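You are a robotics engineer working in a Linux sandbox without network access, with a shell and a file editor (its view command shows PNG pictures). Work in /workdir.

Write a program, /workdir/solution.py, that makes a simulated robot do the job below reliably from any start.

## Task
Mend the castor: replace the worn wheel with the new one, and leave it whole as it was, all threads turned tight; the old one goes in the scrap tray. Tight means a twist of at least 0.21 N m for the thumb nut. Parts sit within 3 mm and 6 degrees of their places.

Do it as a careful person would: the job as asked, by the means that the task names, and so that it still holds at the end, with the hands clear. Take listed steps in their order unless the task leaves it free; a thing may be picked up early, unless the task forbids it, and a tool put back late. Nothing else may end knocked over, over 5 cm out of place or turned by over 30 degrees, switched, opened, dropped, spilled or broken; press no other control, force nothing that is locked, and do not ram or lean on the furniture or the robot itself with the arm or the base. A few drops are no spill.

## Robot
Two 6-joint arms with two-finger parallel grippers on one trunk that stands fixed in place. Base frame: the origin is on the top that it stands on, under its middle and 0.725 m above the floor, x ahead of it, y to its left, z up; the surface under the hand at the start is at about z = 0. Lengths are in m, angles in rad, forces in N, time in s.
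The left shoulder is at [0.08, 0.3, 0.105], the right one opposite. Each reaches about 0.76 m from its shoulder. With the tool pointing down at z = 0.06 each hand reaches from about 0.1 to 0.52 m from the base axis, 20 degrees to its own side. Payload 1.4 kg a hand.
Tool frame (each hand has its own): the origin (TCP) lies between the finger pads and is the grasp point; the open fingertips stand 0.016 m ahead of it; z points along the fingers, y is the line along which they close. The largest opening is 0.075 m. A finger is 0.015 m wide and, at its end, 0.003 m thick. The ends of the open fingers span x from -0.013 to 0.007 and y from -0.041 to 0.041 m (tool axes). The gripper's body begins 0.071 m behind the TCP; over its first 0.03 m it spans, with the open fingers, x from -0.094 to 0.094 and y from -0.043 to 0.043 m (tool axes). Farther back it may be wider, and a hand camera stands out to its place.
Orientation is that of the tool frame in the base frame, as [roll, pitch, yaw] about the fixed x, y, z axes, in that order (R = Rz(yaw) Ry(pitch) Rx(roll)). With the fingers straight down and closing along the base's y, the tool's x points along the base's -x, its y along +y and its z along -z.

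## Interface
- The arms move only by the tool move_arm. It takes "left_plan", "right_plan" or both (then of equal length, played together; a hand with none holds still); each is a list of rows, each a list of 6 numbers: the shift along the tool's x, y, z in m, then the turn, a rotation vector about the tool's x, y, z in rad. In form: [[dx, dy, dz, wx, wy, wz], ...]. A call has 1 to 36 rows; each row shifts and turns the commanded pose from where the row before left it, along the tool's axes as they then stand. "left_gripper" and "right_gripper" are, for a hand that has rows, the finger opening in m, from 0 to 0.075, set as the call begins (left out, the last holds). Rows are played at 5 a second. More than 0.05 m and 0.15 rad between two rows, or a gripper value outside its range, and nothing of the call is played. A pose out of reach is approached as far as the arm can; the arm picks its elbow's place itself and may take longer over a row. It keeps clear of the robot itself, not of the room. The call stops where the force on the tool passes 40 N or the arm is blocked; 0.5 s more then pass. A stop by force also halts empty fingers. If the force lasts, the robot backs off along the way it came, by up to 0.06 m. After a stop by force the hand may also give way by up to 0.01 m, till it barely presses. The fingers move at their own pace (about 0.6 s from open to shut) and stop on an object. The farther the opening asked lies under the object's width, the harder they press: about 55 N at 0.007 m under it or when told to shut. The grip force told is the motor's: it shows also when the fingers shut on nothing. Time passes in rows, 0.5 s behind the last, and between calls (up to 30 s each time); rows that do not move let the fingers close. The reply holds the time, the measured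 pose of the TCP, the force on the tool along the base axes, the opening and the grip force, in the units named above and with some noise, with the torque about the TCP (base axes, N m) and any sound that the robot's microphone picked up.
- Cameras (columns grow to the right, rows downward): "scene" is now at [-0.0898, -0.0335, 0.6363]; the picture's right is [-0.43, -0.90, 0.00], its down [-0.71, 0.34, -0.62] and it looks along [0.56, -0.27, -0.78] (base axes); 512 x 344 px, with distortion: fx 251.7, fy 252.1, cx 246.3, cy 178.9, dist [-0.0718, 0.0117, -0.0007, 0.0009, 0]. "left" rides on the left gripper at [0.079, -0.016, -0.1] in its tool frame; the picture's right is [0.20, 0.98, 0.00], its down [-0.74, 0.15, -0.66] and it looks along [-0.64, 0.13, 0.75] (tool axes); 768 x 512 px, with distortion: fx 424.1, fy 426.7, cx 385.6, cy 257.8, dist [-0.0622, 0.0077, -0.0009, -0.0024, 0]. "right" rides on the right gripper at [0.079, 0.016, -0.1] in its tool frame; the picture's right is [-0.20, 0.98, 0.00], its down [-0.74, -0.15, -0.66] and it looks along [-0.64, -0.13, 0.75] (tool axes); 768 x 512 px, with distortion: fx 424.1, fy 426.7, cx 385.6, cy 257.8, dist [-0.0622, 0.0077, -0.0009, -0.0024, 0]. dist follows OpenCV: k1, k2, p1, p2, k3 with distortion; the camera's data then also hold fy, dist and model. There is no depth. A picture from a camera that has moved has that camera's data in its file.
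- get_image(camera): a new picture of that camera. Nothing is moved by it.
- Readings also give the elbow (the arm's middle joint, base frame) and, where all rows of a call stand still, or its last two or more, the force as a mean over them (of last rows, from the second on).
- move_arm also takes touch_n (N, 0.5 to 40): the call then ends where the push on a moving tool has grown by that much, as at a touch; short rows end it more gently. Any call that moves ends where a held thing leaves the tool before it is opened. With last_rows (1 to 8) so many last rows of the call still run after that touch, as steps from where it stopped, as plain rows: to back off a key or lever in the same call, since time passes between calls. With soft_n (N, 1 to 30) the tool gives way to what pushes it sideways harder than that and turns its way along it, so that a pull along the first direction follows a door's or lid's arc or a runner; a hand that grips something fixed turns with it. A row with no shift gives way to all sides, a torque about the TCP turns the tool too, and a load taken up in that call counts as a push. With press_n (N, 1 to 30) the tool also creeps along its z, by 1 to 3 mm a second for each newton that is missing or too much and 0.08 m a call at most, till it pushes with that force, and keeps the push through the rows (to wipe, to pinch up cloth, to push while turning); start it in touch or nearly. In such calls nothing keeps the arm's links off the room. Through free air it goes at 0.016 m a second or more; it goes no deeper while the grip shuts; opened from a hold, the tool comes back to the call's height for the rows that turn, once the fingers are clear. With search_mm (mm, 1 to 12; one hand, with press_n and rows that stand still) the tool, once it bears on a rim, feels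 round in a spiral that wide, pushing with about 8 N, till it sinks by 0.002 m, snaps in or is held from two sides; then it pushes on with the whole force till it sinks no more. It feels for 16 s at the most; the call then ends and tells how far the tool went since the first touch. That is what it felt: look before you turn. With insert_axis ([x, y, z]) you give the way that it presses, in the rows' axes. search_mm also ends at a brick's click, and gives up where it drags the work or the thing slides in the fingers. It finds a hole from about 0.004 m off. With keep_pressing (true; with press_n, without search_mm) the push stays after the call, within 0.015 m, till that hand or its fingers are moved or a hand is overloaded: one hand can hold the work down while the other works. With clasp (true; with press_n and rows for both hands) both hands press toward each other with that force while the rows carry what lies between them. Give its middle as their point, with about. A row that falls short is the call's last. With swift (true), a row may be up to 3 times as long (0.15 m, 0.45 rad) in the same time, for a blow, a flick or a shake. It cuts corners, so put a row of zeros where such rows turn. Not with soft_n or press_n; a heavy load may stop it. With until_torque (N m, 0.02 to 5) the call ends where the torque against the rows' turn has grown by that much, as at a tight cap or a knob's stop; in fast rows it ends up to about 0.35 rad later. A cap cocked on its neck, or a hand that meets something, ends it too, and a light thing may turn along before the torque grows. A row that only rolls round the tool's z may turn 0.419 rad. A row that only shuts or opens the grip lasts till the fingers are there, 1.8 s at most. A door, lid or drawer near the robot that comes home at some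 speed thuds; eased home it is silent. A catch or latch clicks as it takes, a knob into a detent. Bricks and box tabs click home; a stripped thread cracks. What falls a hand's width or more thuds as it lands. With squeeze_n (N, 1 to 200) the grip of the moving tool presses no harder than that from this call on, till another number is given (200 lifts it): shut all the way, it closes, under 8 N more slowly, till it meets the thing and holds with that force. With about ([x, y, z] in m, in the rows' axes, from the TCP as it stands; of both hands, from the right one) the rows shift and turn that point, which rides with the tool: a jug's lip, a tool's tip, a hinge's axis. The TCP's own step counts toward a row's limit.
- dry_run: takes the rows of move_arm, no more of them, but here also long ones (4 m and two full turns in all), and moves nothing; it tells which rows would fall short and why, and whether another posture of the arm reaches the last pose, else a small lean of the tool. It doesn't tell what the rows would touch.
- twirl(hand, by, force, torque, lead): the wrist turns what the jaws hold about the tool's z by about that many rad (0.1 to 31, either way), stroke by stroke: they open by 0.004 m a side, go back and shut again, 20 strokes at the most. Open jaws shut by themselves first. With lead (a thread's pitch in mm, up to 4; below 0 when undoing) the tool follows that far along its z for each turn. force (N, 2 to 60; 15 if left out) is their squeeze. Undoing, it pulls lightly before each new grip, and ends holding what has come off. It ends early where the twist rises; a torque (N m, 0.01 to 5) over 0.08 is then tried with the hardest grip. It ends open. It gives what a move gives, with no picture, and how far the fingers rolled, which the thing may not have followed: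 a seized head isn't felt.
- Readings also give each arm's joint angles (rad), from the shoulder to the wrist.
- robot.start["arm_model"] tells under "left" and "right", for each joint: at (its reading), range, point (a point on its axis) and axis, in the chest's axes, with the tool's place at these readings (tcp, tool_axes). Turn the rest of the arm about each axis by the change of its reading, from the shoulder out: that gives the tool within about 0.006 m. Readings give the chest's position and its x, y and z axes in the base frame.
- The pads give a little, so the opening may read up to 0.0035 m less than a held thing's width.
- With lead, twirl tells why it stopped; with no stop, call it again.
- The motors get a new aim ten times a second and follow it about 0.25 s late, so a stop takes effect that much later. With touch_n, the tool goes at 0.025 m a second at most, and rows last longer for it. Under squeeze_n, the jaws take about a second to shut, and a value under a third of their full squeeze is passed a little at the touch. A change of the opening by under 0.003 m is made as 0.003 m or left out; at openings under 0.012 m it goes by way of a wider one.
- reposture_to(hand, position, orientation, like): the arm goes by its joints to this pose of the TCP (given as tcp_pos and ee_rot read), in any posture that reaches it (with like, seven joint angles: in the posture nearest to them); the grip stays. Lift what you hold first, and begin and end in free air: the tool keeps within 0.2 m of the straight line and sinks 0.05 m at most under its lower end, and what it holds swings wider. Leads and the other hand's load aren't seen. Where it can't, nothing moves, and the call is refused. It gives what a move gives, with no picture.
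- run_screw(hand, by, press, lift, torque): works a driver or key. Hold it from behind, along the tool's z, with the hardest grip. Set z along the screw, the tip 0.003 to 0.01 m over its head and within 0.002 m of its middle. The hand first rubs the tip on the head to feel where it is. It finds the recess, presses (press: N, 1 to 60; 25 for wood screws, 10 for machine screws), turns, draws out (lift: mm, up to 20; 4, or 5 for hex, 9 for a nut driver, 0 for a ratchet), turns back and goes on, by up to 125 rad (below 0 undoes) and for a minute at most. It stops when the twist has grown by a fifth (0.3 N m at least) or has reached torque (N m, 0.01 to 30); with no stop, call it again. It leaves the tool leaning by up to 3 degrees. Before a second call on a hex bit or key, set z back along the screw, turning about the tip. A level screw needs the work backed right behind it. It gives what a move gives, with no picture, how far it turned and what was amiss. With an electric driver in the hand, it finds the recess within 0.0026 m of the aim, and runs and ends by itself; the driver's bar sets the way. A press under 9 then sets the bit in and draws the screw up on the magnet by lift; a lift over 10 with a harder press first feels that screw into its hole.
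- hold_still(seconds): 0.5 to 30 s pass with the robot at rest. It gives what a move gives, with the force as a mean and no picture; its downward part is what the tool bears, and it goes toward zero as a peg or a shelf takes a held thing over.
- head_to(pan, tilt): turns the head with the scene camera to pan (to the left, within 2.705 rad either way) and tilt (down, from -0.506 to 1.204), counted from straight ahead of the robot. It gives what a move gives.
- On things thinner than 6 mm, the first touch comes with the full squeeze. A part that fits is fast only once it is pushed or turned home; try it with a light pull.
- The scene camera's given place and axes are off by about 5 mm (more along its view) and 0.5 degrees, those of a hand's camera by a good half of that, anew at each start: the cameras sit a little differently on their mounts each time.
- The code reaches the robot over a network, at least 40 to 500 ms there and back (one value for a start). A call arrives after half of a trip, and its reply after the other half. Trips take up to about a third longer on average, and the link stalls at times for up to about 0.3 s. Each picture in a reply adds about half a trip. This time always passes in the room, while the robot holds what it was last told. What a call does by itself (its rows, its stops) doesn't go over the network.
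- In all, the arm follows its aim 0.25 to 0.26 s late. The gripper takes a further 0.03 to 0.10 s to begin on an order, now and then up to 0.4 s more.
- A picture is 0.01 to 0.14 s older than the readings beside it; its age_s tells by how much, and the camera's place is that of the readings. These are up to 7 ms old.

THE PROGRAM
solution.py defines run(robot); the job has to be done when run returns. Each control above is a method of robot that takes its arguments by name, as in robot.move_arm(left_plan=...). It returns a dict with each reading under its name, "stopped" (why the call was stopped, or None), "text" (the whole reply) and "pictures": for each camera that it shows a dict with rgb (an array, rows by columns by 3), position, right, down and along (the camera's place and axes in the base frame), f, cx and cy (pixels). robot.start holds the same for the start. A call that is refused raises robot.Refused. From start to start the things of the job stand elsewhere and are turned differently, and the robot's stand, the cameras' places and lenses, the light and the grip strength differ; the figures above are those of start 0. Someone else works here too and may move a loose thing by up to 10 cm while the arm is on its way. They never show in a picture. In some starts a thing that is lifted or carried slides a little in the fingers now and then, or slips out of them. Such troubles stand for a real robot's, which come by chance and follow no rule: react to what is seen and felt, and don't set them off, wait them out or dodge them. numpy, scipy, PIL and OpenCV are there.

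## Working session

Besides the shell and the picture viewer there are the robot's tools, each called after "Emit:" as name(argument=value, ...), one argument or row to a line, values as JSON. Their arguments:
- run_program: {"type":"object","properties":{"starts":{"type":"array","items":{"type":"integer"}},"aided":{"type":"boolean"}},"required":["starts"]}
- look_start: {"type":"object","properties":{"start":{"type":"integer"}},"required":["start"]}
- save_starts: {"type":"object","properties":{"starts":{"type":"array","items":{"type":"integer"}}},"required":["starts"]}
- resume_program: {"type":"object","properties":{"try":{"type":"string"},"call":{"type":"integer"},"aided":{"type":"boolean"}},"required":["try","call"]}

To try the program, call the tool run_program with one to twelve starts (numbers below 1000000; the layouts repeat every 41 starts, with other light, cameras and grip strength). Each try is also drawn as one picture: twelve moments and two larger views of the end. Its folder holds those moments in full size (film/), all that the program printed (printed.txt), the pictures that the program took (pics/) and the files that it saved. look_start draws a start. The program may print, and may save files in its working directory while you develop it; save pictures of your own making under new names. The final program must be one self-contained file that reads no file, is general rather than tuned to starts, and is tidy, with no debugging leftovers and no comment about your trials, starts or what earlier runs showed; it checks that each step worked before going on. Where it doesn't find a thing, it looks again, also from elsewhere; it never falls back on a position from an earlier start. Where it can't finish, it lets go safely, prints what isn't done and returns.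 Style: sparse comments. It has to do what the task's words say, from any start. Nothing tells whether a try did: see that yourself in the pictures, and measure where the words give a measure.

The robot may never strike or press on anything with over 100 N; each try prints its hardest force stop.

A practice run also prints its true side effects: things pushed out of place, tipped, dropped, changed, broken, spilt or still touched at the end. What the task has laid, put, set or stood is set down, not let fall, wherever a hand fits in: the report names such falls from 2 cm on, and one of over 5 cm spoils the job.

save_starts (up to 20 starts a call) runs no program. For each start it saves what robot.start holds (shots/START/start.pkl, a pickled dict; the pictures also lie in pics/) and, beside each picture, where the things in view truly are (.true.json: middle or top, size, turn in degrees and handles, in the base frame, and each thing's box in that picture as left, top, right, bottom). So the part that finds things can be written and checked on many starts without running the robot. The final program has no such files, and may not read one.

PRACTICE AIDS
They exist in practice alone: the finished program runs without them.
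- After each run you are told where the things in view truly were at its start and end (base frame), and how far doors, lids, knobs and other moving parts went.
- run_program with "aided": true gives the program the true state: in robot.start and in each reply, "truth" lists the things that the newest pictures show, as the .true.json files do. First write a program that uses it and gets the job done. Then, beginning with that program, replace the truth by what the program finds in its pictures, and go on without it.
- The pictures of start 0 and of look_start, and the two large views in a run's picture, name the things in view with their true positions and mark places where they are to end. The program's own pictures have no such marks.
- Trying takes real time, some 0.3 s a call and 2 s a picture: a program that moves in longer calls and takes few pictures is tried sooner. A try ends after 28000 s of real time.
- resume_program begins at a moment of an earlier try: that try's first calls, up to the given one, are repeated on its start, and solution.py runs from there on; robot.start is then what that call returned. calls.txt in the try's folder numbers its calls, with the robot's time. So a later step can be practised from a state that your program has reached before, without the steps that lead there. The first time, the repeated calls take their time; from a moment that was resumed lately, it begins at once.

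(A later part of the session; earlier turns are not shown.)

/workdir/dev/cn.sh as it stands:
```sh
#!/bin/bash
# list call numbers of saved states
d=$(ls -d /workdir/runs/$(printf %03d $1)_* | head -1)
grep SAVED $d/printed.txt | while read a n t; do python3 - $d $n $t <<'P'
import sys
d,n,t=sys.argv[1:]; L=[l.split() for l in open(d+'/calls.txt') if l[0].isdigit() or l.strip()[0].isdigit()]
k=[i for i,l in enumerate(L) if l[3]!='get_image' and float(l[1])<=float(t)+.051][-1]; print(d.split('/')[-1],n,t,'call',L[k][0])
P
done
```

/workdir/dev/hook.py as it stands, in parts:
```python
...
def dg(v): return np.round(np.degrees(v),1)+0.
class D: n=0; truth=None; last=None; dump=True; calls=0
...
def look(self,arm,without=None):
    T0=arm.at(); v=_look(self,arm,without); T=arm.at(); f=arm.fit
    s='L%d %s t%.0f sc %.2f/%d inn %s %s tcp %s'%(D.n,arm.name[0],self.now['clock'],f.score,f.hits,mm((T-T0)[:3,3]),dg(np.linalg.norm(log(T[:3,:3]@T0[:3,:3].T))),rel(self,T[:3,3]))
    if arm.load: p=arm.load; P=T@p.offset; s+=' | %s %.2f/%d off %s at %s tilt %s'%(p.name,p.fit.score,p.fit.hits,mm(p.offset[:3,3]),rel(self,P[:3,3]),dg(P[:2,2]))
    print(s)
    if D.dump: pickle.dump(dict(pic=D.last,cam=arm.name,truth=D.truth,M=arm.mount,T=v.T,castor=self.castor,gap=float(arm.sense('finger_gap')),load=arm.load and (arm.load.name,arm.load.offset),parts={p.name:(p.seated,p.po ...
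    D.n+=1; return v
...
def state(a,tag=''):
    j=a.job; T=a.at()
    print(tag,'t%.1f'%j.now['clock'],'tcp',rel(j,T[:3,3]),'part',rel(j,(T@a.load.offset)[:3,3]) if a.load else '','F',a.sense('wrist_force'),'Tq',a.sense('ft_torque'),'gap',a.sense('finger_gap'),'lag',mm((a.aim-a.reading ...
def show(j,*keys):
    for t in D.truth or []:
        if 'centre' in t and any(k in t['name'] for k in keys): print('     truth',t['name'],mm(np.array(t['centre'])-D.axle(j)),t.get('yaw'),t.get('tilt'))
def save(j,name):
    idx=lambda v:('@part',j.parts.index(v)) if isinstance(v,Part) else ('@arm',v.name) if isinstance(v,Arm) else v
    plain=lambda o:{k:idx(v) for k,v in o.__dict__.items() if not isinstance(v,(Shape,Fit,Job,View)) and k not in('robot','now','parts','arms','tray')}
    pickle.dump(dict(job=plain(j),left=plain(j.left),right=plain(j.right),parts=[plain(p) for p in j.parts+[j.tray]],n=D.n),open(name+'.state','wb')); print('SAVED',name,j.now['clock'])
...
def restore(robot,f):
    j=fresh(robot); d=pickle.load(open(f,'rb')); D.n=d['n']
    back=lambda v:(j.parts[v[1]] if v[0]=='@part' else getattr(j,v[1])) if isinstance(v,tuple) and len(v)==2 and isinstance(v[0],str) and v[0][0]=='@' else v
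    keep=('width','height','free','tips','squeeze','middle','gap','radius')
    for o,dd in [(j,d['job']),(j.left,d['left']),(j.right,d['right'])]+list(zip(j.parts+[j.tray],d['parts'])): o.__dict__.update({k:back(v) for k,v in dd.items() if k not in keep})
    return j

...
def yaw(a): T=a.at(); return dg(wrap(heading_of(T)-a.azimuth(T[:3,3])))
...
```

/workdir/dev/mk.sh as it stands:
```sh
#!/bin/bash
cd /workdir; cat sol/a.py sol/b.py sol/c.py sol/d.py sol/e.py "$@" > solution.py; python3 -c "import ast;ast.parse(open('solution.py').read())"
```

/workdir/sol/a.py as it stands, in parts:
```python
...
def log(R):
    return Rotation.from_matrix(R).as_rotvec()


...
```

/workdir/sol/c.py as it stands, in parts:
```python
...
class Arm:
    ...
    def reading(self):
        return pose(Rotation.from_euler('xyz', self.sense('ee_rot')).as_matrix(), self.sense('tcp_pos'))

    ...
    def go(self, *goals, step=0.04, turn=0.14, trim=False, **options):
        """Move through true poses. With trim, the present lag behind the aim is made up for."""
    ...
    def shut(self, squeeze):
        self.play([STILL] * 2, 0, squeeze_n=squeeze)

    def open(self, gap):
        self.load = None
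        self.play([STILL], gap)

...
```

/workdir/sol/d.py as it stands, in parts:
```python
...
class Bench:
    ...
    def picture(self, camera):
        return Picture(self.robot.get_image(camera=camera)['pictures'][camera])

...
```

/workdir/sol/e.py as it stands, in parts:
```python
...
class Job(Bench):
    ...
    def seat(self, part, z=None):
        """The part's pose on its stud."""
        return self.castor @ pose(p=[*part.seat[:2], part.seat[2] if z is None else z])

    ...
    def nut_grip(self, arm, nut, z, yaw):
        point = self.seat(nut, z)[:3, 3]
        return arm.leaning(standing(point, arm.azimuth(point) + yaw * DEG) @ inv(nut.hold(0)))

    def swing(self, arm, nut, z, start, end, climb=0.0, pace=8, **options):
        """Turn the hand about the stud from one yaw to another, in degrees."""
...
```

```bash
cd /workdir; cat runs/021*/printed.txt | cut -c1-190 | head -150; dev/cn.sh 21
```

```text
PLAN spacer right lean 6.0 at [-114.9 -180.2   -0.5] yaw -60.0
L64 r t572 sc 0.64/99 inn [1.  1.6 1.7] 0.4 tcp [-119.7 -176.1   42.1]
  loc   spacer 0.85/80 at [-113.3 -180.     0.7] tilt [0.4 0.1] hd 130.8
L65 r t576 sc 0.69/78 inn [0.2 0.  0.7] 0.1 tcp [-113.4 -178.9   25.9]
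  loc   spacer 0.86/80 at [-113.4 -180.1    1.4] tilt [0.3 0.2] hd 130.9
L66 r t580 sc 0.68/64 inn [-0.6  0.4 -1. ] 0.2 tcp [-115.6 -179.4   18.4]
  loc   spacer 0.82/76 at [-113.7 -180.4    0.2] tilt [0.3 0.1] hd 130.9
  picked gap 20.7 off [ 1.  -0.7 18.2]
L67 r t583 sc 0.68/70 inn [0.1 0.1 0.3] 0.2 tcp [-114.2 -179.4   18.7] | spacer 0.82/53 off [ 0.8  0.  18. ] at [-113.2 -179.9    0.7] tilt [0.2 0.2]
  lift True -> [-115.6 -178.2   20.5] F [-0.3  0.4 -1.4]
L68 r t585 sc 0.63/96 inn [0.5 0.1 0.6] 0.1 tcp [-116.  -177.7   39.1] | spacer 0.86/55 off [ 0.8 -0.1 18. ] at [-115.1 -178.2   21.1] tilt [0.8 0.3]
L69 r t591 sc 0.81/469 inn [ 0.9 -1.1 -0.7] 0.3 tcp [  1.9  -1.8 159.9] | spacer 0.85/55 off [ 0.9  0.  18. ] at [  2.5  -1.1 141.9] tilt [0.7 0.5]
     z 139.8 [  0.   -1.  139.7] [4.3 3.6 1.9] [-1.2  0.6  0.2]
     z 137.7 [ -0.2   0.3 138.6] [2.6 2.1 1.8] [-1.1  0.1 -0.8]
     z 135.6 [ -0.8  -0.4 136.1] [3.  3.7 2.5] [-0.4  0.5 -0.5]
  lower True -> [ -0.8  -0.4 136.1] F [3.  3.7 2.5]
L70 r t595 sc 0.80/463 inn [ 0.2 -0.3 -0.3] 0.1 tcp [ -1.3  -1.4 153.8] | spacer 0.85/55 off [ 0.9  0.  18. ] at [ -0.7  -0.7 135.8] tilt [0.6 0.4]
     z 133.7 [ -0.5   0.4 134.6] [2.2 2.8 2.2] [-0.2 -0.2 -0.8]
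     z 131.6 [ -1.   -0.1 131.5] [3.8 4.3 1.4] [0.4 0.  0.2]
  lower True -> [ -1.   -0.1 131.5] F [3.8 4.3 1.4]
L71 r t597 sc 0.80/459 inn [-0.1 -0.2  0.1] 0.0 tcp [ -1.7  -1.  149.5] | spacer 0.86/55 off [ 1.   0.  17.9] at [ -1.1  -0.3 131.6] tilt [0.8 0.5]
     z 129.8 [ -0.5  -0.1 130.6] [2.3 3.9 1.2] [ 0.6  0.  -0.7]
     z 128.0 [  0.1   0.5 128.7] [3.7 3.5 2.2] [ 0.2 -0.6 -0.6]
     z 126.2 [ -0.4  -0.3 126.7] [2.9 3.6 1.4] [ 0.6 -0.3 -0.4]
     z 124.4 [ -0.1  -0.2 124.1] [4.5 4.3 2.3] [ 0.4 -0.2  0.5]
     z 122.6 [ -0.3   0.1 122.6] [3.5 4.5 1.7] [ 0.7 -0.4  0.2]
     z 120.8 [  0.1  -0.2 120.5] [3.1 3.6 1.1] [ 0.5 -0.2  0.4]
     z 119.0 [ -0.1  -0.1 119. ] [2.5 4.1 1.2] [ 0.5 -0.2  0.2]
     z 117.2 [  0.4   0.2 117.3] [2.4 2.4 2.1] [ 0.1 -0.5  0.1]
     z 115.5 [ -0.3  -0.4 114.6] [3.5 4.4 2.1] [ 0.4 -0.2  1. ]
     z 113.7 [ -0.2  -0.4 113.6] [4.1 4.6 2. ] [0.4 0.2 0.2]
     z 111.9 [ -0.6   0.  111.6] [3.1 3.6 1.3] [ 0.8 -0.1  0.4]
     z 110.1 [  0.1   0.6 110.6] [1.1 2.  1.3] [ 0.6 -0.6 -0.4]
     z 108.3 [  0.1  -0.9 108.2] [0.8 2.6 1.5] [0.5 0.4 0.2]
     z 106.5 [ -0.3  -0.1 106.3] [1.5 3.7 1.4] [0.8 0.2 0.2]
     z 104.7 [  0.2   0.3 105.3] [2.3 2.8 1.5] [ 0.5 -0.1 -0.6]
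     z 102.9 [ -0.5  -0.6 102.5] [-1.7 -0.9  0. ] [1.1 0.5 0.6]
     z 101.1 [ -0.1   0.8 101.9] [0.5 0.3 0.1] [ 1.  -0.4 -0.7]
     z 99.3 [  0.6  -0.1 100. ] [1.4 2.5 1. ] [ 0.3 -0.1 -0.6]
     z 97.5 [-0.4 -0.2 97.8] [0.8 0.3 0.1] [ 0.9  0.1 -0.2]
     z 95.7 [-0.1  0.5 96.6] [1.7 2.1 1.5] [ 0.8 -0.4 -0.9]
     z 94.0 [-0.3  0.3 95. ] [2.6 2.7 1.7] [ 1.  -0.6 -0.9]
     z 92.2 [ 0.3 -0.2 93.3] [2.7 3.8 1.3] [ 0.6 -0.3 -1. ]
     z 90.4 [-0.1  0.4 90.8] [3.9 3.3 1.5] [ 0.7 -0.8 -0.3]
     z 88.6 [ 0.2  0.2 89.4] [2.9 3.4 1.5] [ 0.5 -0.9 -0.8]
     z 86.8 [ 0.2  0.1 86.6] [3.3 3.8 0.9] [ 0.4 -0.9  0.1]
     z 85.0 [ 0.2  0.4 85.9] [1.6 2.  0.9] [ 0.3 -1.2 -0.9]
  lower True -> [ 0.2  0.4 85.9] F [1.6 2.  0.9]
     z 83.9 [-0.8  0.8 84.7] [1.6 0.6 1.3] [ 0.8 -0.8 -0.7]
     z 81.9 [-0.3  0.5 82.3] [2.8 4.1 1. ] [ 0.3 -0.4 -0.4]
     z 80.0 [-0.2  0.6 81.4] [1.6 1.4 2.1] [ 0.1 -0.6 -1.4]
     z 78.0 [-0.2  0.5 80.9] [2.7 3.9 5.7] [ 0.2 -0.4 -2.9]
     z 76.0 [-0.2  0.7 80.5] [ 3.   3.5 10.1] [ 0.2 -0.5 -4.5]
  lower False -> [-0.2  0.7 80.5] F [ 3.   3.5 10.1]
L72 r t630 sc 0.71/464 inn [-0.3 -0.5  0.1] 0.1 tcp [ -1.4   0.3 119.9]
     truth white spacer [-1. -1. 87.] -33.0 0
SAVED spacer_on 629.7
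PLAN side plate right lean 12.0 at [-174.5  144.6    2.6] yaw 7.7
L73 r t636 sc 0.98/19 inn [0. 0. 0.] 0.0 tcp [-174.4  144.5   40.9]
  loc   side plate 0.75/90 at [-172.9  147.2    2.5] tilt [-0.6 -1.4] hd 88.8
L74 r t639 sc 0.98/17 inn [0. 0. 0.] 0.0 tcp [-173.5  144.5   25.5]
  loc   side plate 0.76/89 at [-175.   147.3    2.8] tilt [ 0.  -1.1] hd 89.0
L75 r t641 sc 0.98/15 inn [0. 0. 0.] 0.0 tcp [-174.8  144.9   20.4]
  loc   side plate 0.72/84 at [-174.4  147.2    2.2] tilt [ 0.  -1.2] hd 88.9
  picked gap 33.2 off [ 1.8 -0.8 18.3]
L76 r t644 sc 0.98/16 inn [0. 0. 0.] 0.0 tcp [-175.2  144.9   20.4] | side plate 0.75/68 off [ 1.9 -0.5 18. ] at [-174.7  147.1    2.4] tilt [ 0.1 -1.1]
  lift True -> [-173.6  150.6   21. ] F [ 1.5 -0.1 -2.1]
L77 r t646 sc 0.98/20 inn [0. 0. 0.] 0.0 tcp [-174.1  148.4   39. ] | side plate 0.72/65 off [ 1.9 -0.5 18.1] at [-173.6  150.6   20.9] tilt [ 0.1 -1.1]
L78 r t652 sc 0.82/240 inn [-0.1 -0.8  0. ] 0.1 tcp [ -2.7 -48.  159.4] | side plate 0.69/62 off [ 2.2 -0.1 17.3] at [ -2.6 -46.7 142.1] tilt [0.2 0.9]
     z 139.9 [ -0.6 -45.1 141. ] [-0.6 -0.4  0.2] [ 2.5  1.7 -1. ]
     z 137.8 [  0.3 -43.8 139.2] [-2.3 -2.4 -1.9] [ 2.1  1.2 -1.3]
     z 135.6 [  0.9 -43.9 137.1] [0.7 2.1 0.9] [ 1.5  1.1 -1.4]
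  lower True -> [  0.9 -43.9 137.1] F [0.7 2.1 0.9]
L79 r t656 sc 0.84/246 inn [-0.5  0.7  0.2] 0.2 tcp [  0.3 -44.6 154.6] | side plate 0.66/59 off [ 2.4 -0.1 17. ] at [  0.4 -43.3 137.5] tilt [0.1 0.2]
     z 135.5 [  0.4 -43.6 136.4] [0.2 1.2 1. ] [ 1.3  0.8 -0.7]
     z 133.6 [  0.6 -43.8 134.1] [1.  1.4 0. ] [ 1.1  0.7 -0.4]
     z 131.6 [  0.5 -44.4 132. ] [2.9 2.6 1. ] [ 0.8  1.  -0.3]
  lower True -> [  0.5 -44.4 132. ] F [2.9 2.6 1. ]
L80 r t659 sc 0.84/247 inn [ 0.  -0.4 -0.2] 0.1 tcp [  0.6 -46.1 148.9] | side plate 0.69/62 off [ 2.4 -0.1 16.9] at [  0.5 -44.9 131.9] tilt [0.4 0.6]
     z 130.1 [  0.1 -44.5 130.4] [2.1 3.2 1.6] [ 1.1  1.3 -0.1]
     z 128.4 [  0.2 -43.4 129.1] [1.6 2.3 0.8] [ 1.   0.4 -0.6]
     z 126.6 [ -0.1 -44.  126.9] [1.8 2.2 1.7] [ 1.3  0.5 -0.1]
     z 124.8 [  0.2 -44.1 124.9] [1.9 2.5 1.9] [1.1 0.6 0.1]
     z 123.1 [  0.4 -44.2 123. ] [2.  2.2 1.4] [0.7 0.7 0.3]
     z 121.3 [  0.3 -44.4 122.2] [-0.2 -0.4 -1.8] [ 0.6  0.9 -0.7]
     z 119.5 [  0.1 -44.  120.1] [2.5 2.3 2. ] [ 0.7  0.7 -0.5]
     z 117.8 [  0.4 -44.2 118.4] [2.  1.2 0.1] [ 0.5  0.9 -0.4]
     z 116.0 [ -0.3 -43.5 117.3] [1.7 1.2 1.1] [ 1.   0.4 -1.2]
     z 114.2 [  0.  -43.7 113.7] [2.7 2.9 1.1] [1.  0.1 0.7]
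     z 112.5 [  0.2 -43.9 111.8] [2.7 3.1 0.8] [1.  0.1 0.7]
     z 110.7 [  0.4 -43.8 110.8] [3.9 4.2 1.4] [ 0.8 -0.1  0.1]
  lower True -> [  0.4 -43.8 110.8] F [3.9 4.2 1.4]
     z 105.4 [  0.4 -44.2 104.9] [3.2 3.1 0.4] [-0.3  0.3  0.6]
     z 100.0 [  0.  -43.9 100. ] [2.5 3.6 0. ] [ 0.2 -0.1  0.1]
  lower True -> [  0.  -43.9 100. ] F [2.5 3.6 0. ]
     z 97.8 [ -0.1 -43.5  98.5] [2.7 2.6 1.2] [ 0.3 -0.5 -0.5]
     z 95.7 [  0.4 -44.1  95.8] [2.2 2.9 0.5] [-0.2  0.1  0. ]
     z 93.6 [  0.3 -43.9  93.9] [-0.8  0.7 -0.4] [-0.1  0.  -0.4]
     z 91.4 [  0.3 -44.1  93.4] [2.1 2.6 6.6] [ 0.   0.2 -2. ]
     z 89.3 [  0.3 -44.   92.8] [ 2.4  1.7 12. ] [-0.1  0.1 -3.7]
  lower False -> [  0.3 -44.   92.8] F [ 2.4  1.7 12. ]
L81 r t680 sc 0.72/372 inn [ 0.5 -0.7  0. ] 0.1 tcp [  0.5 -45.  129.1]
     truth side plate [  0. -46.  99.] -91.0 0
SAVED side_plate_on 680.3
PLAN rear nut right lean 0.0 at [-159.4   21.7    0.2] yaw 0.0
L82 r t686 sc 0.73/88 inn [-0.1 -0.9  0.1] 0.3 tcp [-161.1   23.2   43.4]
  loc   rear nut 0.73/81 at [-159.    21.8    1.9] tilt [0.3 0. ] hd 104.8
L83 r t689 sc 0.72/60 inn [-0.5 -0.3  0.3] 0.2 tcp [-159.4   20.6   24.7]
  loc   rear nut 0.72/79 at [-158.5   22.     2.2] tilt [ 0.6 -0.6] hd 104.6
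L84 r t692 sc 0.71/54 inn [ 0.2 -0.4  0.3] 0.1 tcp [-158.3   21.9   19.9]
  loc   rear nut 0.72/79 at [-158.9   21.9    2.5] tilt [ 0.5 -0.6] hd 104.6
  picked gap 27.4 off [ 0.1 -0.1 18. ]
L85 r t694 sc 0.70/56 inn [ 0.3 -0.1  0.3] 0.1 tcp [-158.4   21.9   20.8] | rear nut 0.68/52 off [-0.8  0.  17.7] at [-158.5   22.8    3.1] tilt [ 1.1 -0.3]
  lift True -> [-157.7   25.9   23.2] F [ 0.5  0.3 -3.1]
L86 r t696 sc 0.72/82 inn [ 0.1 -0.4 -1.1] 0.3 tcp [-157.5   24.5   39.8] | rear nut 0.65/50 off [-0.8 -0.1 17.8] at [-157.5   25.4   22. ] tilt [ 1.1 -0.1]
L87 r t702 sc 0.71/493 inn [ 0.  -0.2  0. ] 0.4 tcp [ -1.1 -87.8 149.7] | rear nut 0.63/48 off [-0.9 -0.1 17.8] at [ -0.4 -87.2 131.9] tilt [ 0.3 -0.3]
     z 130.2 [ -0.4 -87.6 130. ] [-2.3 -2.  -1.4] [ 1.5 -0.9  0.3]
     z 128.4 [  0.4 -88.1 129.5] [-2.6 -0.4 -2. ] [ 1.3 -0.6 -0.9]
     z 126.7 [  0.  -87.8 127.5] [-1.7 -1.5 -2. ] [ 1.7 -0.8 -0.6]
  lower True -> [  0.  -87.8 127.5] F [-1.7 -1.5 -2. ]
L88 r t705 sc 0.71/480 inn [-0.3  0.2  0.1] 0.1 tcp [ -0.9 -88.1 145.5] | rear nut 0.59/46 off [-1.  -0.1 17.9] at [ -0.2 -87.5 127.5] tilt [ 0.6 -0.1]
     z 125.1 [ -0.6 -87.5 126.2] [1.8 1.9 0.7] [ 2.6 -1.2 -0.9]
     z 122.7 [ -0.2 -87.8 123.7] [1.8 2.1 0.9] [ 2.9 -1.3 -0.9]
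  lower True -> [ -0.2 -87.8 123.7] F [1.8 2.1 0.9]
L89 r t708 sc 0.70/472 inn [0.1 0.3 0.1] 0.1 tcp [ -0.8 -88.  141.8] | rear nut 0.59/45 off [-1.1 -0.1 18. ] at [  0.  -87.5 123.8] tilt [ 0.5 -0.1]
     z 121.9 [  0.8 -87.6 123.1] [0.4 1.3 0.4] [ 2.5 -1.5 -1. ]
     z 120.1 [  0.6 -88.1 121. ] [2.2 2.3 0.7] [ 2.4 -1.2 -0.8]
     z 118.2 [  0.9 -87.4 119.1] [1.7 1.8 1.6] [ 2.  -1.8 -0.7]
     z 116.3 [  0.4 -88.  115.9] [2.8 2.7 1.4] [ 2.1 -1.7  0.6]
     z 114.4 [  0.  -87.9 114.1] [2.3 2.3 1. ] [ 2.6 -1.8  0.5]
     z 112.6 [  1.1 -88.2 113.5] [0.1 0.  0.4] [ 1.8 -1.6 -0.7]
     z 110.7 [  1.  -87.9 111. ] [3.2 3.8 4.2] [ 1.5 -1.7 -0.3]
  lower True -> [  1.  -87.9 111. ] F [3.2 3.8 4.2]
     z 109.0 [  0.  -86.8 110.5] [3.3 1.3 6.3] [ 0.5 -1.  -1.5]
     z 107.0 [  0.1 -86.8 110.4] [ 4.4  2.8 10.4] [ 0.5 -1.  -3.4]
     z 105.0 [ -0.1 -86.7 110. ] [ 4.3  2.  14.8] [ 0.8 -1.1 -5.1]
     z 103.0 [  0.  -86.6 109.6] [ 3.3  0.9 18.2] [ 0.7 -1.2 -6.7]
  lower False -> [  0.  -86.6 109.6] F [ 3.3  0.9 18.2]
True
L90 r t718 sc 0.68/446 inn [ 1.1 -1.   1.4] 0.3 tcp [  0.  -88.4 128.9] | rear nut 0.60/46 off [-1.2 -0.2 18.2] at [  1.2 -87.6 110.8] tilt [ 0.  -0.5]
     truth thumb nut [  0. -89. 118.] 60.0 0
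     truth thumb nut [-160.  -61.    7.] 15.0 0
SAVED nut_on 718.3
021_start3 spacer_on 629.7 call 444
021_start3 side_plate_on 680.3 call 493
021_start3 nut_on 718.3 call 530
```

```bash
cd /workdir; cat > dev/e10.py <<'E'
def roll(a): return dg(log(a.reading()[:3,:3].T@a.aim[:3,:3])[2])
def run(robot):
    j=restore(robot,'/workdir/runs/021_start3/nut_on.state'); a=j.right; n=j.rear_nut
    z=.1095; n.seated=True; n.seat=np.array([0,-.088,.111]); y0=0
    for k in range(16):
        r=j.swing(a,n,z,y0,-105,-.0007,until_torque=.15); state(a,'stroke %d yaw %.1f lag %.1f'%(k,yaw(a),roll(a)))
        if r: break
        z=max(z-.0007,.1035); a.open(.042)
        if k%2==0: n.seat[2]=z+.0005; j.look(a); show(j,'nut')
        j.swing(a,n,z,-105,105,pace=21); a.shut(28); y0=105
    n.seat[2]=.104; j.look(a); show(j,'nut'); a.open(.042); j.swing(a,n,.104,yaw(a),100,pace=21); save(j,'snug')
    a.shut(28); j.look(a); show(j,'nut')
    for k in range(14):
        r=j.swing(a,n,.104,100-3*k,97-3*k); state(a,'tight %d yaw %.1f lag %.1f'%(k,yaw(a),roll(a)))
        if k%3==2: j.picture('right'); show(j,'nut')
    a.open(.042); j.look(a); show(j,'nut')
E
dev/mk.sh dev/hook.py dev/e10.py
```

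```text
(no output)
```

Emit:
resume_program(
  try="021_start3",
  call=530,
  aided=true,
)

```text
start 3: the program ran to its end; ended at 873 s after 71 calls; force stops 0; side effects: none; picture: runs/022_start3/film.png
truly, at the start (base frame, m): new wheel middle [0.257, 0.381, 0.031], turned -5.0 degrees; side plate middle [0.3, -0.059, 0.099], turned -90.0 degrees; thumb nut middle [0.3, -0.103, 0.111], turned -90.0 degrees; thumb nut middle [0.3, -0.015, 0.111], turned -90.0 degrees; yellow axle cap middle [0.3, -0.015, 0.126], turned -90.0 degrees; worn wheel middle [0.3, -0.015, 0.059], turned -90.0 degrees; scrap tray top [0.31, -0.35, 0.013], turned -90.0 degrees; scrap tray middle [0.31, -0.35, 0.023], turned -90.0 degrees; castor fork in its holder middle [0.3, -0.078, 0.068], turned -90.0 degrees; repair board middle [0.32, -0.015, 0.005], turned -90.0 degrees; ginger sweet carton back flap middle [0.365, -0.645, 0.215], turned to 106.0 degrees (shut 0.0, open 108.0); castor leaflet middle [0.628, 0.012, 0.133], turned -90.0 degrees; yut throwing stick middle [0.43, 0.682, 0.046], turned -90.0 degrees; yut throwing stick middle [0.43, 0.714, 0.046], turned -90.0 degrees; game tray middle [0.43, 0.73, 0.05], turned -180.0 degrees
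truly, at the end (base frame, m): new wheel middle [0.299, -0.016, 0.059], turned -80.0 degrees; white spacer middle [0.299, -0.015, 0.087], turned -33.0 degrees; side plate middle [0.299, -0.06, 0.099], turned -91.0 degrees; thumb nut middle [0.299, -0.103, 0.111], turned 39.0 degrees; thumb nut middle [0.14, -0.075, 0.007], turned 15.0 degrees; yellow axle cap middle [0.17, -0.135, 0.008], turned -114.0 degrees; worn wheel middle [0.311, -0.351, 0.035], turned -150.0 degrees; scrap tray top [0.31, -0.35, 0.013], turned -90.0 degrees; castor fork in its holder middle [0.299, -0.078, 0.068], turned -90.0 degrees; repair board middle [0.32, -0.015, 0.005], turned -90.0 degrees; scrap tray middle [0.31, -0.35, 0.023], turned -90.0 degrees; castor leaflet middle [0.628, 0.012, 0.133], turned -90.0 degrees; yut throwing stick middle [0.43, 0.682, 0.046], turned -90.0 degrees
truly, parts that move: ginger sweet carton back flap turns from 0 (shut) to 108 (open) degrees: 106 at the start, 106 to 106 on the way, 106 at the end; ginger sweet carton left flap turns from 0 (shut) to 108 (open) degrees: 100 at the start, 100 to 100 on the way, 100 at the end
9. 111.] 49.0 0
     truth thumb nut [-159.  -61.    7.] 15.0 0
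tight 0 yaw 98.9 lag 1.5 t857.8 tcp [  2.2 -89.7 122. ] part  F [-1.6 -3.5 -0.8] Tq [ 0.1  -0.14  0.17] gap 0.0291 lag [-1.3  1.4 -0.6]
tight 1 yaw 96.2 lag 1.8 t858.7 tcp [  1.7 -89.4 122. ] part  F [-1.7 -2.4  0.3] Tq [ 0.03 -0.11  0.14] gap 0.0291 lag [-0.7  1.1 -0.6]
tight 2 yaw 92.7 lag 1.3 t859.6 tcp [  1.4 -89.7 121.8] part  F [-1.5 -2.4 -0.2] Tq [-0.17  0.09  0.09] gap 0.0289 lag [-0.6  1.3 -0.5]
     truth thumb nut [  0. -89. 111.] 49.0 0
     truth thumb nut [-159.  -61.    7.] 15.0 0
tight 3 yaw 89.4 lag 1.1 t860.8 tcp [  1.1 -89.3 122.1] part  F [-2.1 -2.7  0.1] Tq [-0.11  0.04  0.14] gap 0.0286 lag [-0.3  0.9 -0.6]
tight 4 yaw 86.2 lag 1.0 t862.2 tcp [  1.  -89.1 122. ] part  F [-2.4 -2.4  0.7] Tq [ 0.04 -0.12  0.03] gap 0.0282 lag [-0.2  0.7 -0.6]
tight 5 yaw 83.2 lag 1.1 t863.1 tcp [  0.6 -88.8 122. ] part  F [-2.3 -1.1  0.6] Tq [-0.15  0.1   0.  ] gap 0.0281 lag [ 0.2  0.3 -0.6]
     truth thumb nut [  0. -88. 111.] 49.0 0
     truth thumb nut [-159.  -60.    7.] 15.0 0
tight 6 yaw 79.4 lag 0.5 t864.8 tcp [  0.2 -87.5 121.9] part  F [-2.  -2.7 -0.7] Tq [ 0.16 -0.09 -0.02] gap 0.0272 lag [ 0.6 -1.  -0.5]
tight 7 yaw 77.7 lag 1.7 t865.7 tcp [  0.5 -87.8 121.9] part  F [-2.  -1.4 -0.3] Tq [-0.13  0.13  0.14] gap 0.027 lag [ 0.3 -0.8 -0.5]
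tight 8 yaw 75.3 lag 2.3 t866.6 tcp [  0.7 -87.6 121.9] part  F [-1.8 -3.1 -1.3] Tq [-0.09  0.18  0.23] gap 0.027 lag [ 0.1 -1.1 -0.5]
     truth thumb nut [  0. -88. 111.] 47.0 0
     truth thumb nut [-159.  -60.    7.] 15.0 0
tight 9 yaw 72.3 lag 2.4 t867.8 tcp [  0.7 -87.7 121.9] part  F [-3.9 -0.8  0.4] Tq [-0.15  0.05  0.32] gap 0.027 lag [ 0.  -1.  -0.5]
tight 10 yaw 69.5 lag 2.5 t868.8 tcp [  0.8 -87.4 121.8] part  F [-3.9 -4.3 -0.5] Tq [ 0.11 -0.14  0.41] gap 0.027 lag [ 0.  -1.4 -0.5]
tight 11 yaw 66.9 lag 2.9 t869.6 tcp [  0.8 -87.2 121.7] part  F [-3.6 -1.  -0.1] Tq [-0.17 -0.03  0.36] gap 0.027 lag [ 0.  -1.5 -0.3]
     truth thumb nut [  0. -88. 111.] 41.0 0
     truth thumb nut [-159.  -60.    7.] 15.0 0
tight 12 yaw 64.4 lag 3.4 t870.8 tcp [  0.6 -87.4 121.8] part  F [-4.3 -0.8  0.1] Tq [-0.09 -0.18  0.46] gap 0.027 lag [ 0.1 -1.4 -0.4]
tight 13 yaw 61.1 lag 3.2 t871.7 tcp [  0.7 -87.  121.9] part  F [-2.6 -2.2  0.1] Tq [0.01 0.11 0.45] gap 0.0274 lag [ 0.  -1.8 -0.4]
L98 r t873 sc 0.63/322 inn [-0.8  1.5 -0.6] 0.4 tcp [ -0.9 -86.7 121.6]
     truth thumb nut [  0. -88. 111.] 39.0 0
     truth thumb nut [-159.  -60.    7.] 15.0 0
```

```bash
cd /workdir; cat runs/022*/printed.txt | grep -v "\-160" | cut -c1-220 | head -100; dev/cn.sh 22
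```

```text
stroke 0 yaw -105.6 lag -0.4 t722.8 tcp [  0.  -87.1 128. ] part [  0.3 -88.4 109.8] F [2.4 1.5 4.6] Tq [-0.18 -0.15  0.06] gap 0.0274 lag [ 0.4 -0.5 -1.8]
L91 r t724 sc 0.58/263 inn [ 0.7  0.2 -0.1] 0.1 tcp [ -0.9 -87.1 126.7]
     truth thumb nut [  0. -89. 118.] -44.0 0
stroke 1 yaw -105.3 lag -0.3 t735.9 tcp [  0.9 -88.  125.9] part  F [4.3 1.9 3.3] Tq [-0.12  0.05  0.05] gap 0.0287 lag [-0.6  0.4 -0.3]
stroke 2 yaw -105.2 lag -0.2 t748.1 tcp [  0.7 -87.7 124.7] part  F [3.6 1.2 3.3] Tq [-0.13  0.03  0.1 ] gap 0.0287 lag [-0.4  0.1  0.2]
L92 r t749 sc 0.57/259 inn [0.1 0.  0. ] 0.1 tcp [  0.1 -87.6 124.5]
     truth thumb nut [  0. -89. 116.] -101.0 0
stroke 3 yaw -105.5 lag -0.4 t763.0 tcp [  0.8 -87.5 123.8] part  F [5.1 2.7 1.8] Tq [-0.22  0.18  0.07] gap 0.0272 lag [-0.5 -0.2  0.3]
stroke 4 yaw -105.1 lag 0.1 t774.7 tcp [  0.7 -87.3 123.5] part  F [4.2 2.3 0.3] Tq [-0.07 -0.04  0.05] gap 0.0287 lag [-0.4 -0.4  0. ]
L93 r t776 sc 0.59/270 inn [-0.9  1.1 -0.2] 0.2 tcp [ -0.7 -86.4 123.7]
     truth thumb nut [  0. -89. 115.] -164.0 0
     truth thumb nut [-159.  -61.    7.] 15.0 0
stroke 5 yaw -105.3 lag -0.1 t787.8 tcp [  0.  -86.8 123. ] part  F [-1.1 -0.6  0.7] Tq [-0.07  0.02  0.05] gap 0.0286 lag [ 0.3 -0.8 -0.3]
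stroke 6 yaw -105.0 lag 0.2 t800.3 tcp [ -0.1 -87.  122. ] part  F [-2.2 -0.3 -0.7] Tq [-0.09 -0.21  0.06] gap 0.0272 lag [ 0.4 -0.6  0.1]
L94 r t801 sc 0.58/269 inn [ 0.6 -0.6 -0.1] 0.1 tcp [ -0.1 -87.7 121.5]
     truth thumb nut [  0. -89. 113.] 138.0 0
     truth thumb nut [-159.  -61.    7.] 15.0 0
stroke 7 yaw -104.7 lag 0.3 t813.7 tcp [  0.7 -87.8 121.1] part  F [ 0.5  0.5 -0.4] Tq [ 0.1  -0.15  0.08] gap 0.0287 lag [-0.4  0.2  0.3]
stroke 8 yaw -105.0 lag 0.1 t826.0 tcp [  0.3 -87.6 120.4] part  F [3.3 2.1 3.2] Tq [ 0.07 -0.02  0.04] gap 0.0282 lag [0.  0.  0.3]
L95 r t827 sc 0.60/278 inn [-0.2  0.3 -0.1] 0.2 tcp [ -0.4 -87.6 120.2]
     truth thumb nut [  0. -89. 112.] 84.0 0
     truth thumb nut [-159.  -61.    7.] 15.0 0
stroke 9 yaw -104.8 lag 0.2 t838.9 tcp [  0.7 -87.8 120. ] part  F [4.9 3.5 0.3] Tq [-0.15  0.04  0.06] gap 0.0274 lag [-0.4  0.2  0.3]
   ! stopped in row 24 (right hand): the torque grew by the amount asked; the commanded pose is now the measured one []
stroke 10 yaw -71.9 lag 0.0 t850.9 tcp [  0.4 -87.4 120.4] part  F [-2.8 -2.  -0.3] Tq [-0.02 -0.01 -0.05] gap 0.0287 lag [0. 0. 0.]
L96 r t851 sc 0.65/360 inn [ 0.3 -0.1  0.6] 0.2 tcp [  0.8 -87.5 120.9]
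     truth thumb nut [  0. -88. 111.] 49.0 0
     truth thumb nut [-159.  -60.    7.] 15.0 0
SAVED snug 854.8
L97 r t856 sc 0.66/448 inn [ 1.  -1.4  0.4] 0.2 tcp [  2.6 -90.  122.3]
     truth thumb nut [  0. -89. 111.] 49.0 0
     truth thumb nut [-159.  -61.    7.] 15.0 0
tight 0 yaw 98.9 lag 1.5 t857.8 tcp [  2.2 -89.7 122. ] part  F [-1.6 -3.5 -0.8] Tq [ 0.1  -0.14  0.17] gap 0.0291 lag [-1.3  1.4 -0.6]
tight 1 yaw 96.2 lag 1.8 t858.7 tcp [  1.7 -89.4 122. ] part  F [-1.7 -2.4  0.3] Tq [ 0.03 -0.11  0.14] gap 0.0291 lag [-0.7  1.1 -0.6]
tight 2 yaw 92.7 lag 1.3 t859.6 tcp [  1.4 -89.7 121.8] part  F [-1.5 -2.4 -0.2] Tq [-0.17  0.09  0.09] gap 0.0289 lag [-0.6  1.3 -0.5]
     truth thumb nut [  0. -89. 111.] 49.0 0
     truth thumb nut [-159.  -61.    7.] 15.0 0
tight 3 yaw 89.4 lag 1.1 t860.8 tcp [  1.1 -89.3 122.1] part  F [-2.1 -2.7  0.1] Tq [-0.11  0.04  0.14] gap 0.0286 lag [-0.3  0.9 -0.6]
tight 4 yaw 86.2 lag 1.0 t862.2 tcp [  1.  -89.1 122. ] part  F [-2.4 -2.4  0.7] Tq [ 0.04 -0.12  0.03] gap 0.0282 lag [-0.2  0.7 -0.6]
tight 5 yaw 83.2 lag 1.1 t863.1 tcp [  0.6 -88.8 122. ] part  F [-2.3 -1.1  0.6] Tq [-0.15  0.1   0.  ] gap 0.0281 lag [ 0.2  0.3 -0.6]
     truth thumb nut [  0. -88. 111.] 49.0 0
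     truth thumb nut [-159.  -60.    7.] 15.0 0
tight 6 yaw 79.4 lag 0.5 t864.8 tcp [  0.2 -87.5 121.9] part  F [-2.  -2.7 -0.7] Tq [ 0.16 -0.09 -0.02] gap 0.0272 lag [ 0.6 -1.  -0.5]
tight 7 yaw 77.7 lag 1.7 t865.7 tcp [  0.5 -87.8 121.9] part  F [-2.  -1.4 -0.3] Tq [-0.13  0.13  0.14] gap 0.027 lag [ 0.3 -0.8 -0.5]
tight 8 yaw 75.3 lag 2.3 t866.6 tcp [  0.7 -87.6 121.9] part  F [-1.8 -3.1 -1.3] Tq [-0.09  0.18  0.23] gap 0.027 lag [ 0.1 -1.1 -0.5]
     truth thumb nut [  0. -88. 111.] 47.0 0
     truth thumb nut [-159.  -60.    7.] 15.0 0
tight 9 yaw 72.3 lag 2.4 t867.8 tcp [  0.7 -87.7 121.9] part  F [-3.9 -0.8  0.4] Tq [-0.15  0.05  0.32] gap 0.027 lag [ 0.  -1.  -0.5]
tight 10 yaw 69.5 lag 2.5 t868.8 tcp [  0.8 -87.4 121.8] part  F [-3.9 -4.3 -0.5] Tq [ 0.11 -0.14  0.41] gap 0.027 lag [ 0.  -1.4 -0.5]
tight 11 yaw 66.9 lag 2.9 t869.6 tcp [  0.8 -87.2 121.7] part  F [-3.6 -1.  -0.1] Tq [-0.17 -0.03  0.36] gap 0.027 lag [ 0.  -1.5 -0.3]
     truth thumb nut [  0. -88. 111.] 41.0 0
     truth thumb nut [-159.  -60.    7.] 15.0 0
tight 12 yaw 64.4 lag 3.4 t870.8 tcp [  0.6 -87.4 121.8] part  F [-4.3 -0.8  0.1] Tq [-0.09 -0.18  0.46] gap 0.027 lag [ 0.1 -1.4 -0.4]
tight 13 yaw 61.1 lag 3.2 t871.7 tcp [  0.7 -87.  121.9] part  F [-2.6 -2.2  0.1] Tq [0.01 0.11 0.45] gap 0.0274 lag [ 0.  -1.8 -0.4]
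L98 r t873 sc 0.63/322 inn [-0.8  1.5 -0.6] 0.4 tcp [ -0.9 -86.7 121.6]
     truth thumb nut [  0. -88. 111.] 39.0 0
     truth thumb nut [-159.  -60.    7.] 15.0 0
022_start3 snug 854.8 call 579
```

```bash
cd /workdir; cat > dev/e10.py <<'E'
def roll(a): return dg(log(a.reading()[:3,:3].T@a.aim[:3,:3])[2])
def run(robot):
    j=restore(robot,'/workdir/runs/022_start3/snug.state'); a=j.right; n=j.rear_nut
    def nut(): j.picture('right'); print('   nut',[(t['yaw'],t['centre'][2]) for t in D.truth if 'nut' in t['name'] and t['centre'][2]>.05])
    for tq in (.33,.33,.33):
        a.shut(36); y=yaw(a)
        r=a.go(*[j.nut_grip(a,n,.104,y-2*k) for k in range(1,36)],until_torque=tq); state(a,'tight yaw %.1f -> %.1f lag %.1f'%(y,yaw(a),roll(a))); nut()
        a.open(.042); j.swing(a,n,.104,yaw(a),yaw(a)+15)
    a.shut(80); y=yaw(a)
    for k in range(24):
        r=j.swing(a,n,.104,y-4*k,y-4-4*k); state(a,'tight %d yaw %.1f lag %.1f'%(k,yaw(a),roll(a)))
        if k%3==2: nut()
    a.open(.042); nut()
E
dev/mk.sh dev/hook.py dev/e10.py
```

```text
(no output)
```

Emit:
resume_program(
  try="022_start3",
  call=579,
  aided=true,
)

```text
start 3: the program ran to its end; ended at 906 s after 50 calls; force stops 0; side effects: none; picture: runs/023_start3/film.png
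truly, at the start (base frame, m): new wheel middle [0.257, 0.381, 0.031], turned -5.0 degrees; side plate middle [0.3, -0.059, 0.099], turned -90.0 degrees; thumb nut middle [0.3, -0.103, 0.111], turned -90.0 degrees; thumb nut middle [0.3, -0.015, 0.111], turned -90.0 degrees; yellow axle cap middle [0.3, -0.015, 0.126], turned -90.0 degrees; worn wheel middle [0.3, -0.015, 0.059], turned -90.0 degrees; scrap tray top [0.31, -0.35, 0.013], turned -90.0 degrees; scrap tray middle [0.31, -0.35, 0.023], turned -90.0 degrees; castor fork in its holder middle [0.3, -0.078, 0.068], turned -90.0 degrees; repair board middle [0.32, -0.015, 0.005], turned -90.0 degrees; ginger sweet carton back flap middle [0.365, -0.645, 0.215], turned to 106.0 degrees (shut 0.0, open 108.0); castor leaflet middle [0.628, 0.012, 0.133], turned -90.0 degrees; yut throwing stick middle [0.43, 0.682, 0.046], turned -90.0 degrees; yut throwing stick middle [0.43, 0.714, 0.046], turned -90.0 degrees; game tray middle [0.43, 0.73, 0.05], turned -180.0 degrees
truly, at the end (base frame, m): new wheel middle [0.3, -0.016, 0.059], turned -80.0 degrees; white spacer middle [0.299, -0.015, 0.087], turned -33.0 degrees; side plate middle [0.299, -0.06, 0.099], turned -91.0 degrees; thumb nut middle [0.299, -0.103, 0.111], turned 22.0 degrees; thumb nut middle [0.14, -0.075, 0.007], turned 15.0 degrees; yellow axle cap middle [0.17, -0.135, 0.008], turned -114.0 degrees; worn wheel middle [0.311, -0.351, 0.035], turned -150.0 degrees; scrap tray top [0.31, -0.35, 0.013], turned -90.0 degrees; castor fork in its holder middle [0.299, -0.078, 0.068], turned -90.0 degrees; repair board middle [0.32, -0.015, 0.005], turned -90.0 degrees; scrap tray middle [0.31, -0.35, 0.023], turned -90.0 degrees; castor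 leaflet middle [0.628, 0.012, 0.133], turned -90.0 degrees; yut throwing stick middle [0.43, 0.682, 0.046], turned -90.0 degrees
truly, parts that move: ginger sweet carton back flap turns from 0 (shut) to 108 (open) degrees: 106 at the start, 106 to 106 on the way, 106 at the end
 -0.17  0.68] gap 0.027 lag [-0.3  0.   0.8]
tight 7 yaw 57.8 lag 4.8 t888.8 tcp [  1.  -88.8 120.4] part  F [-2.4 -2.6 -0.5] Tq [0.02 0.01 0.74] gap 0.027 lag [-0.3 -0.1  1. ]
tight 8 yaw 54.2 lag 5.2 t889.7 tcp [  0.8 -89.  120.5] part  F [-5.  -2.2  0.3] Tq [-0.15 -0.38  0.83] gap 0.027 lag [-0.3  0.   1. ]
   nut [(29.0, 0.111)]
tight 9 yaw 50.7 lag 5.7 t890.9 tcp [  1.  -89.1 120.4] part  F [-4.  -2.1 -0.7] Tq [-0.08 -0.04  0.94] gap 0.027 lag [-0.4  0.1  1. ]
tight 10 yaw 47.0 lag 5.9 t891.8 tcp [  1.1 -89.3 120.6] part  F [-4.4 -1.2  0.6] Tq [-0.08 -0.18  0.91] gap 0.0275 lag [-0.5  0.3  0.9]
tight 11 yaw 42.2 lag 5.2 t892.7 tcp [  0.8 -89.6 120.4] part  F [-3.7 -2.9 -0.5] Tq [ 0.02 -0.04  0.83] gap 0.0281 lag [-0.4  0.7  1. ]
   nut [(24.0, 0.111)]
tight 12 yaw 37.8 lag 4.8 t893.9 tcp [  0.7 -89.3 120.6] part  F [-4.1 -3.8 -0.3] Tq [ 0.1  -0.03  0.69] gap 0.0286 lag [-0.3  0.4  0.8]
tight 13 yaw 32.6 lag 3.7 t894.9 tcp [  0.4 -88.8 120.6] part  F [-5.  -4.1  0.7] Tq [ 0.   -0.32  0.63] gap 0.0287 lag [-0.2  0.1  1. ]
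tight 14 yaw 28.0 lag 3.0 t895.8 tcp [  0.  -89.9 120.7] part  F [-4.7 -4.5 -0.2] Tq [ 0.06 -0.06  0.51] gap 0.0287 lag [0.3 1.2 0.9]
   nut [(23.0, 0.111)]
tight 15 yaw 23.1 lag 2.2 t897.0 tcp [  0.3 -88.9 120.7] part  F [ 0.1 -0.5  0.2] Tq [0.03 0.03 0.33] gap 0.0287 lag [-0.1  0.3  0.8]
tight 16 yaw 18.7 lag 1.9 t897.9 tcp [  0.5 -88.3 120.8] part  F [-3.3 -1.1  0.1] Tq [-0.02 -0.04  0.2 ] gap 0.0284 lag [-0.2 -0.3  0.5]
tight 17 yaw 13.6 lag 0.8 t898.8 tcp [  0.9 -87.4 120.9] part  F [ 0.  -0.1  0.1] Tq [0.   0.04 0.06] gap 0.0279 lag [-0.7 -1.1  0.5]
   nut [(23.0, 0.111)]
tight 18 yaw 9.3 lag 0.5 t899.9 tcp [  1.8 -87.  120.8] part  F [-1.6 -0.5  0.4] Tq [ 0.03  0.09 -0.05] gap 0.027 lag [-1.6 -1.4  0.6]
tight 19 yaw 6.6 lag 1.8 t900.8 tcp [  2.1 -86.9 120.9] part  F [2.3 3.2 2.2] Tq [-0.08  0.04  0.24] gap 0.0267 lag [-2.1 -1.5  0.4]
tight 20 yaw 4.7 lag 3.8 t901.7 tcp [  2.5 -86.8 120.6] part  F [3.2 5.6 5. ] Tq [-0.25 -0.09  0.6 ] gap 0.0267 lag [-2.5 -1.8  0.7]
   nut [(23.0, 0.111)]
tight 21 yaw 2.0 lag 5.1 t902.9 tcp [  2.9 -86.8 120.9] part  F [2.1 3.6 1.3] Tq [-0.16 -0.1   0.86] gap 0.0269 lag [-3.  -1.8  0.4]
tight 22 yaw -2.1 lag 5.0 t903.9 tcp [  3.2 -86.7 120.8] part  F [-1.3  1.7 -0.6] Tq [-0.11 -0.24  0.78] gap 0.0274 lag [-3.4 -1.9  0.5]
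tight 23 yaw -6.4 lag 4.7 t904.8 tcp [  3.8 -86.2 121.1] part  F [2.  4.7 0.1] Tq [-0.09 -0.08  0.69] gap 0.0279 lag [-4.  -2.4  0.2]
   nut [(22.0, 0.111)]
   nut [(22.0, 0.111)]
```

```bash
cd /workdir; head -24 runs/023*/printed.txt | cut -c1-200
```

```text
   ! stopped in row 17 (right hand): the torque grew by the amount asked; the commanded pose is now the measured one []
tight yaw 100.3 -> 69.8 lag 0.0 t862.1 tcp [ -0.1 -85.3 121.8] part  F [-0.1 -1.2 -1. ] Tq [ 0.    0.03 -0.03] gap 0.0269 lag [0. 0. 0.]
   nut [(43.0, 0.111)]
   ! stopped in row 10 (right hand): the torque grew by the amount asked; the commanded pose is now the measured one []
tight yaw 84.9 -> 70.7 lag 0.0 t869.5 tcp [  1.1 -89.6 121.2] part  F [2.5 4.2 2.5] Tq [-0.09  0.23 -0.13] gap 0.0272 lag [0. 0. 0.]
   nut [(43.0, 0.111)]
   ! stopped in row 10 (right hand): the torque grew by the amount asked; the commanded pose is now the measured one []
tight yaw 86.0 -> 69.7 lag 0.0 t877.4 tcp [ -0.1 -85.8 120.9] part  F [1.6 3.  3.2] Tq [-0.06  0.15 -0.07] gap 0.027 lag [0. 0. 0.]
   nut [(43.0, 0.111)]
tight 0 yaw 82.3 lag 1.3 t881.9 tcp [  1.  -89.2 120.5] part  F [-1.5 -2.  -0.2] Tq [-0.11  0.14  0.14] gap 0.0282 lag [-0.2  0.6  1. ]
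tight 1 yaw 77.8 lag 0.9 t882.8 tcp [  0.7 -88.8 120.5] part  F [-3.  -3.1 -0.3] Tq [-0.03  0.04  0.01] gap 0.0279 lag [0.  0.3 1. ]
tight 2 yaw 73.2 lag 0.3 t883.7 tcp [  0.6 -88.7 120.5] part  F [-1.6 -2.4  0. ] Tq [-0.05  0.1  -0.05] gap 0.0272 lag [0.1 0.2 1. ]
   nut [(43.0, 0.111)]
tight 3 yaw 71.1 lag 2.2 t884.9 tcp [  0.7 -88.4 120.8] part  F [ 3.1  1.7 -0.7] Tq [-0.01  0.14  0.33] gap 0.027 lag [ 0.1 -0.1  0.7]
tight 4 yaw 68.0 lag 3.0 t885.8 tcp [  1.1 -88.9 120.5] part  F [-4.4 -3.8  0.3] Tq [ 0.01 -0.2   0.4 ] gap 0.0269 lag [-0.4  0.2  1. ]
tight 5 yaw 64.8 lag 3.8 t886.7 tcp [  1.  -88.9 120.5] part  F [-1.9 -0.8  1. ] Tq [-0.06 -0.1   0.52] gap 0.0269 lag [-0.3  0.1  0.9]
   nut [(38.0, 0.111)]
tight 6 yaw 60.9 lag 3.9 t887.9 tcp [  1.  -88.8 120.7] part  F [0.7 3.1 0.1] Tq [-0.16 -0.17  0.68] gap 0.027 lag [-0.3  0.   0.8]
tight 7 yaw 57.8 lag 4.8 t888.8 tcp [  1.  -88.8 120.4] part  F [-2.4 -2.6 -0.5] Tq [0.02 0.01 0.74] gap 0.027 lag [-0.3 -0.1  1. ]
tight 8 yaw 54.2 lag 5.2 t889.7 tcp [  0.8 -89.  120.5] part  F [-5.  -2.2  0.3] Tq [-0.15 -0.38  0.83] gap 0.027 lag [-0.3  0.   1. ]
   nut [(29.0, 0.111)]
tight 9 yaw 50.7 lag 5.7 t890.9 tcp [  1.  -89.1 120.4] part  F [-4.  -2.1 -0.7] Tq [-0.08 -0.04  0.94] gap 0.027 lag [-0.4  0.1  1. ]
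tight 10 yaw 47.0 lag 5.9 t891.8 tcp [  1.1 -89.3 120.6] part  F [-4.4 -1.2  0.6] Tq [-0.08 -0.18  0.91] gap 0.0275 lag [-0.5  0.3  0.9]
tight 11 yaw 42.2 lag 5.2 t892.7 tcp [  0.8 -89.6 120.4] part  F [-3.7 -2.9 -0.5] Tq [ 0.02 -0.04  0.83] gap 0.0281 lag [-0.4  0.7  1. ]
```

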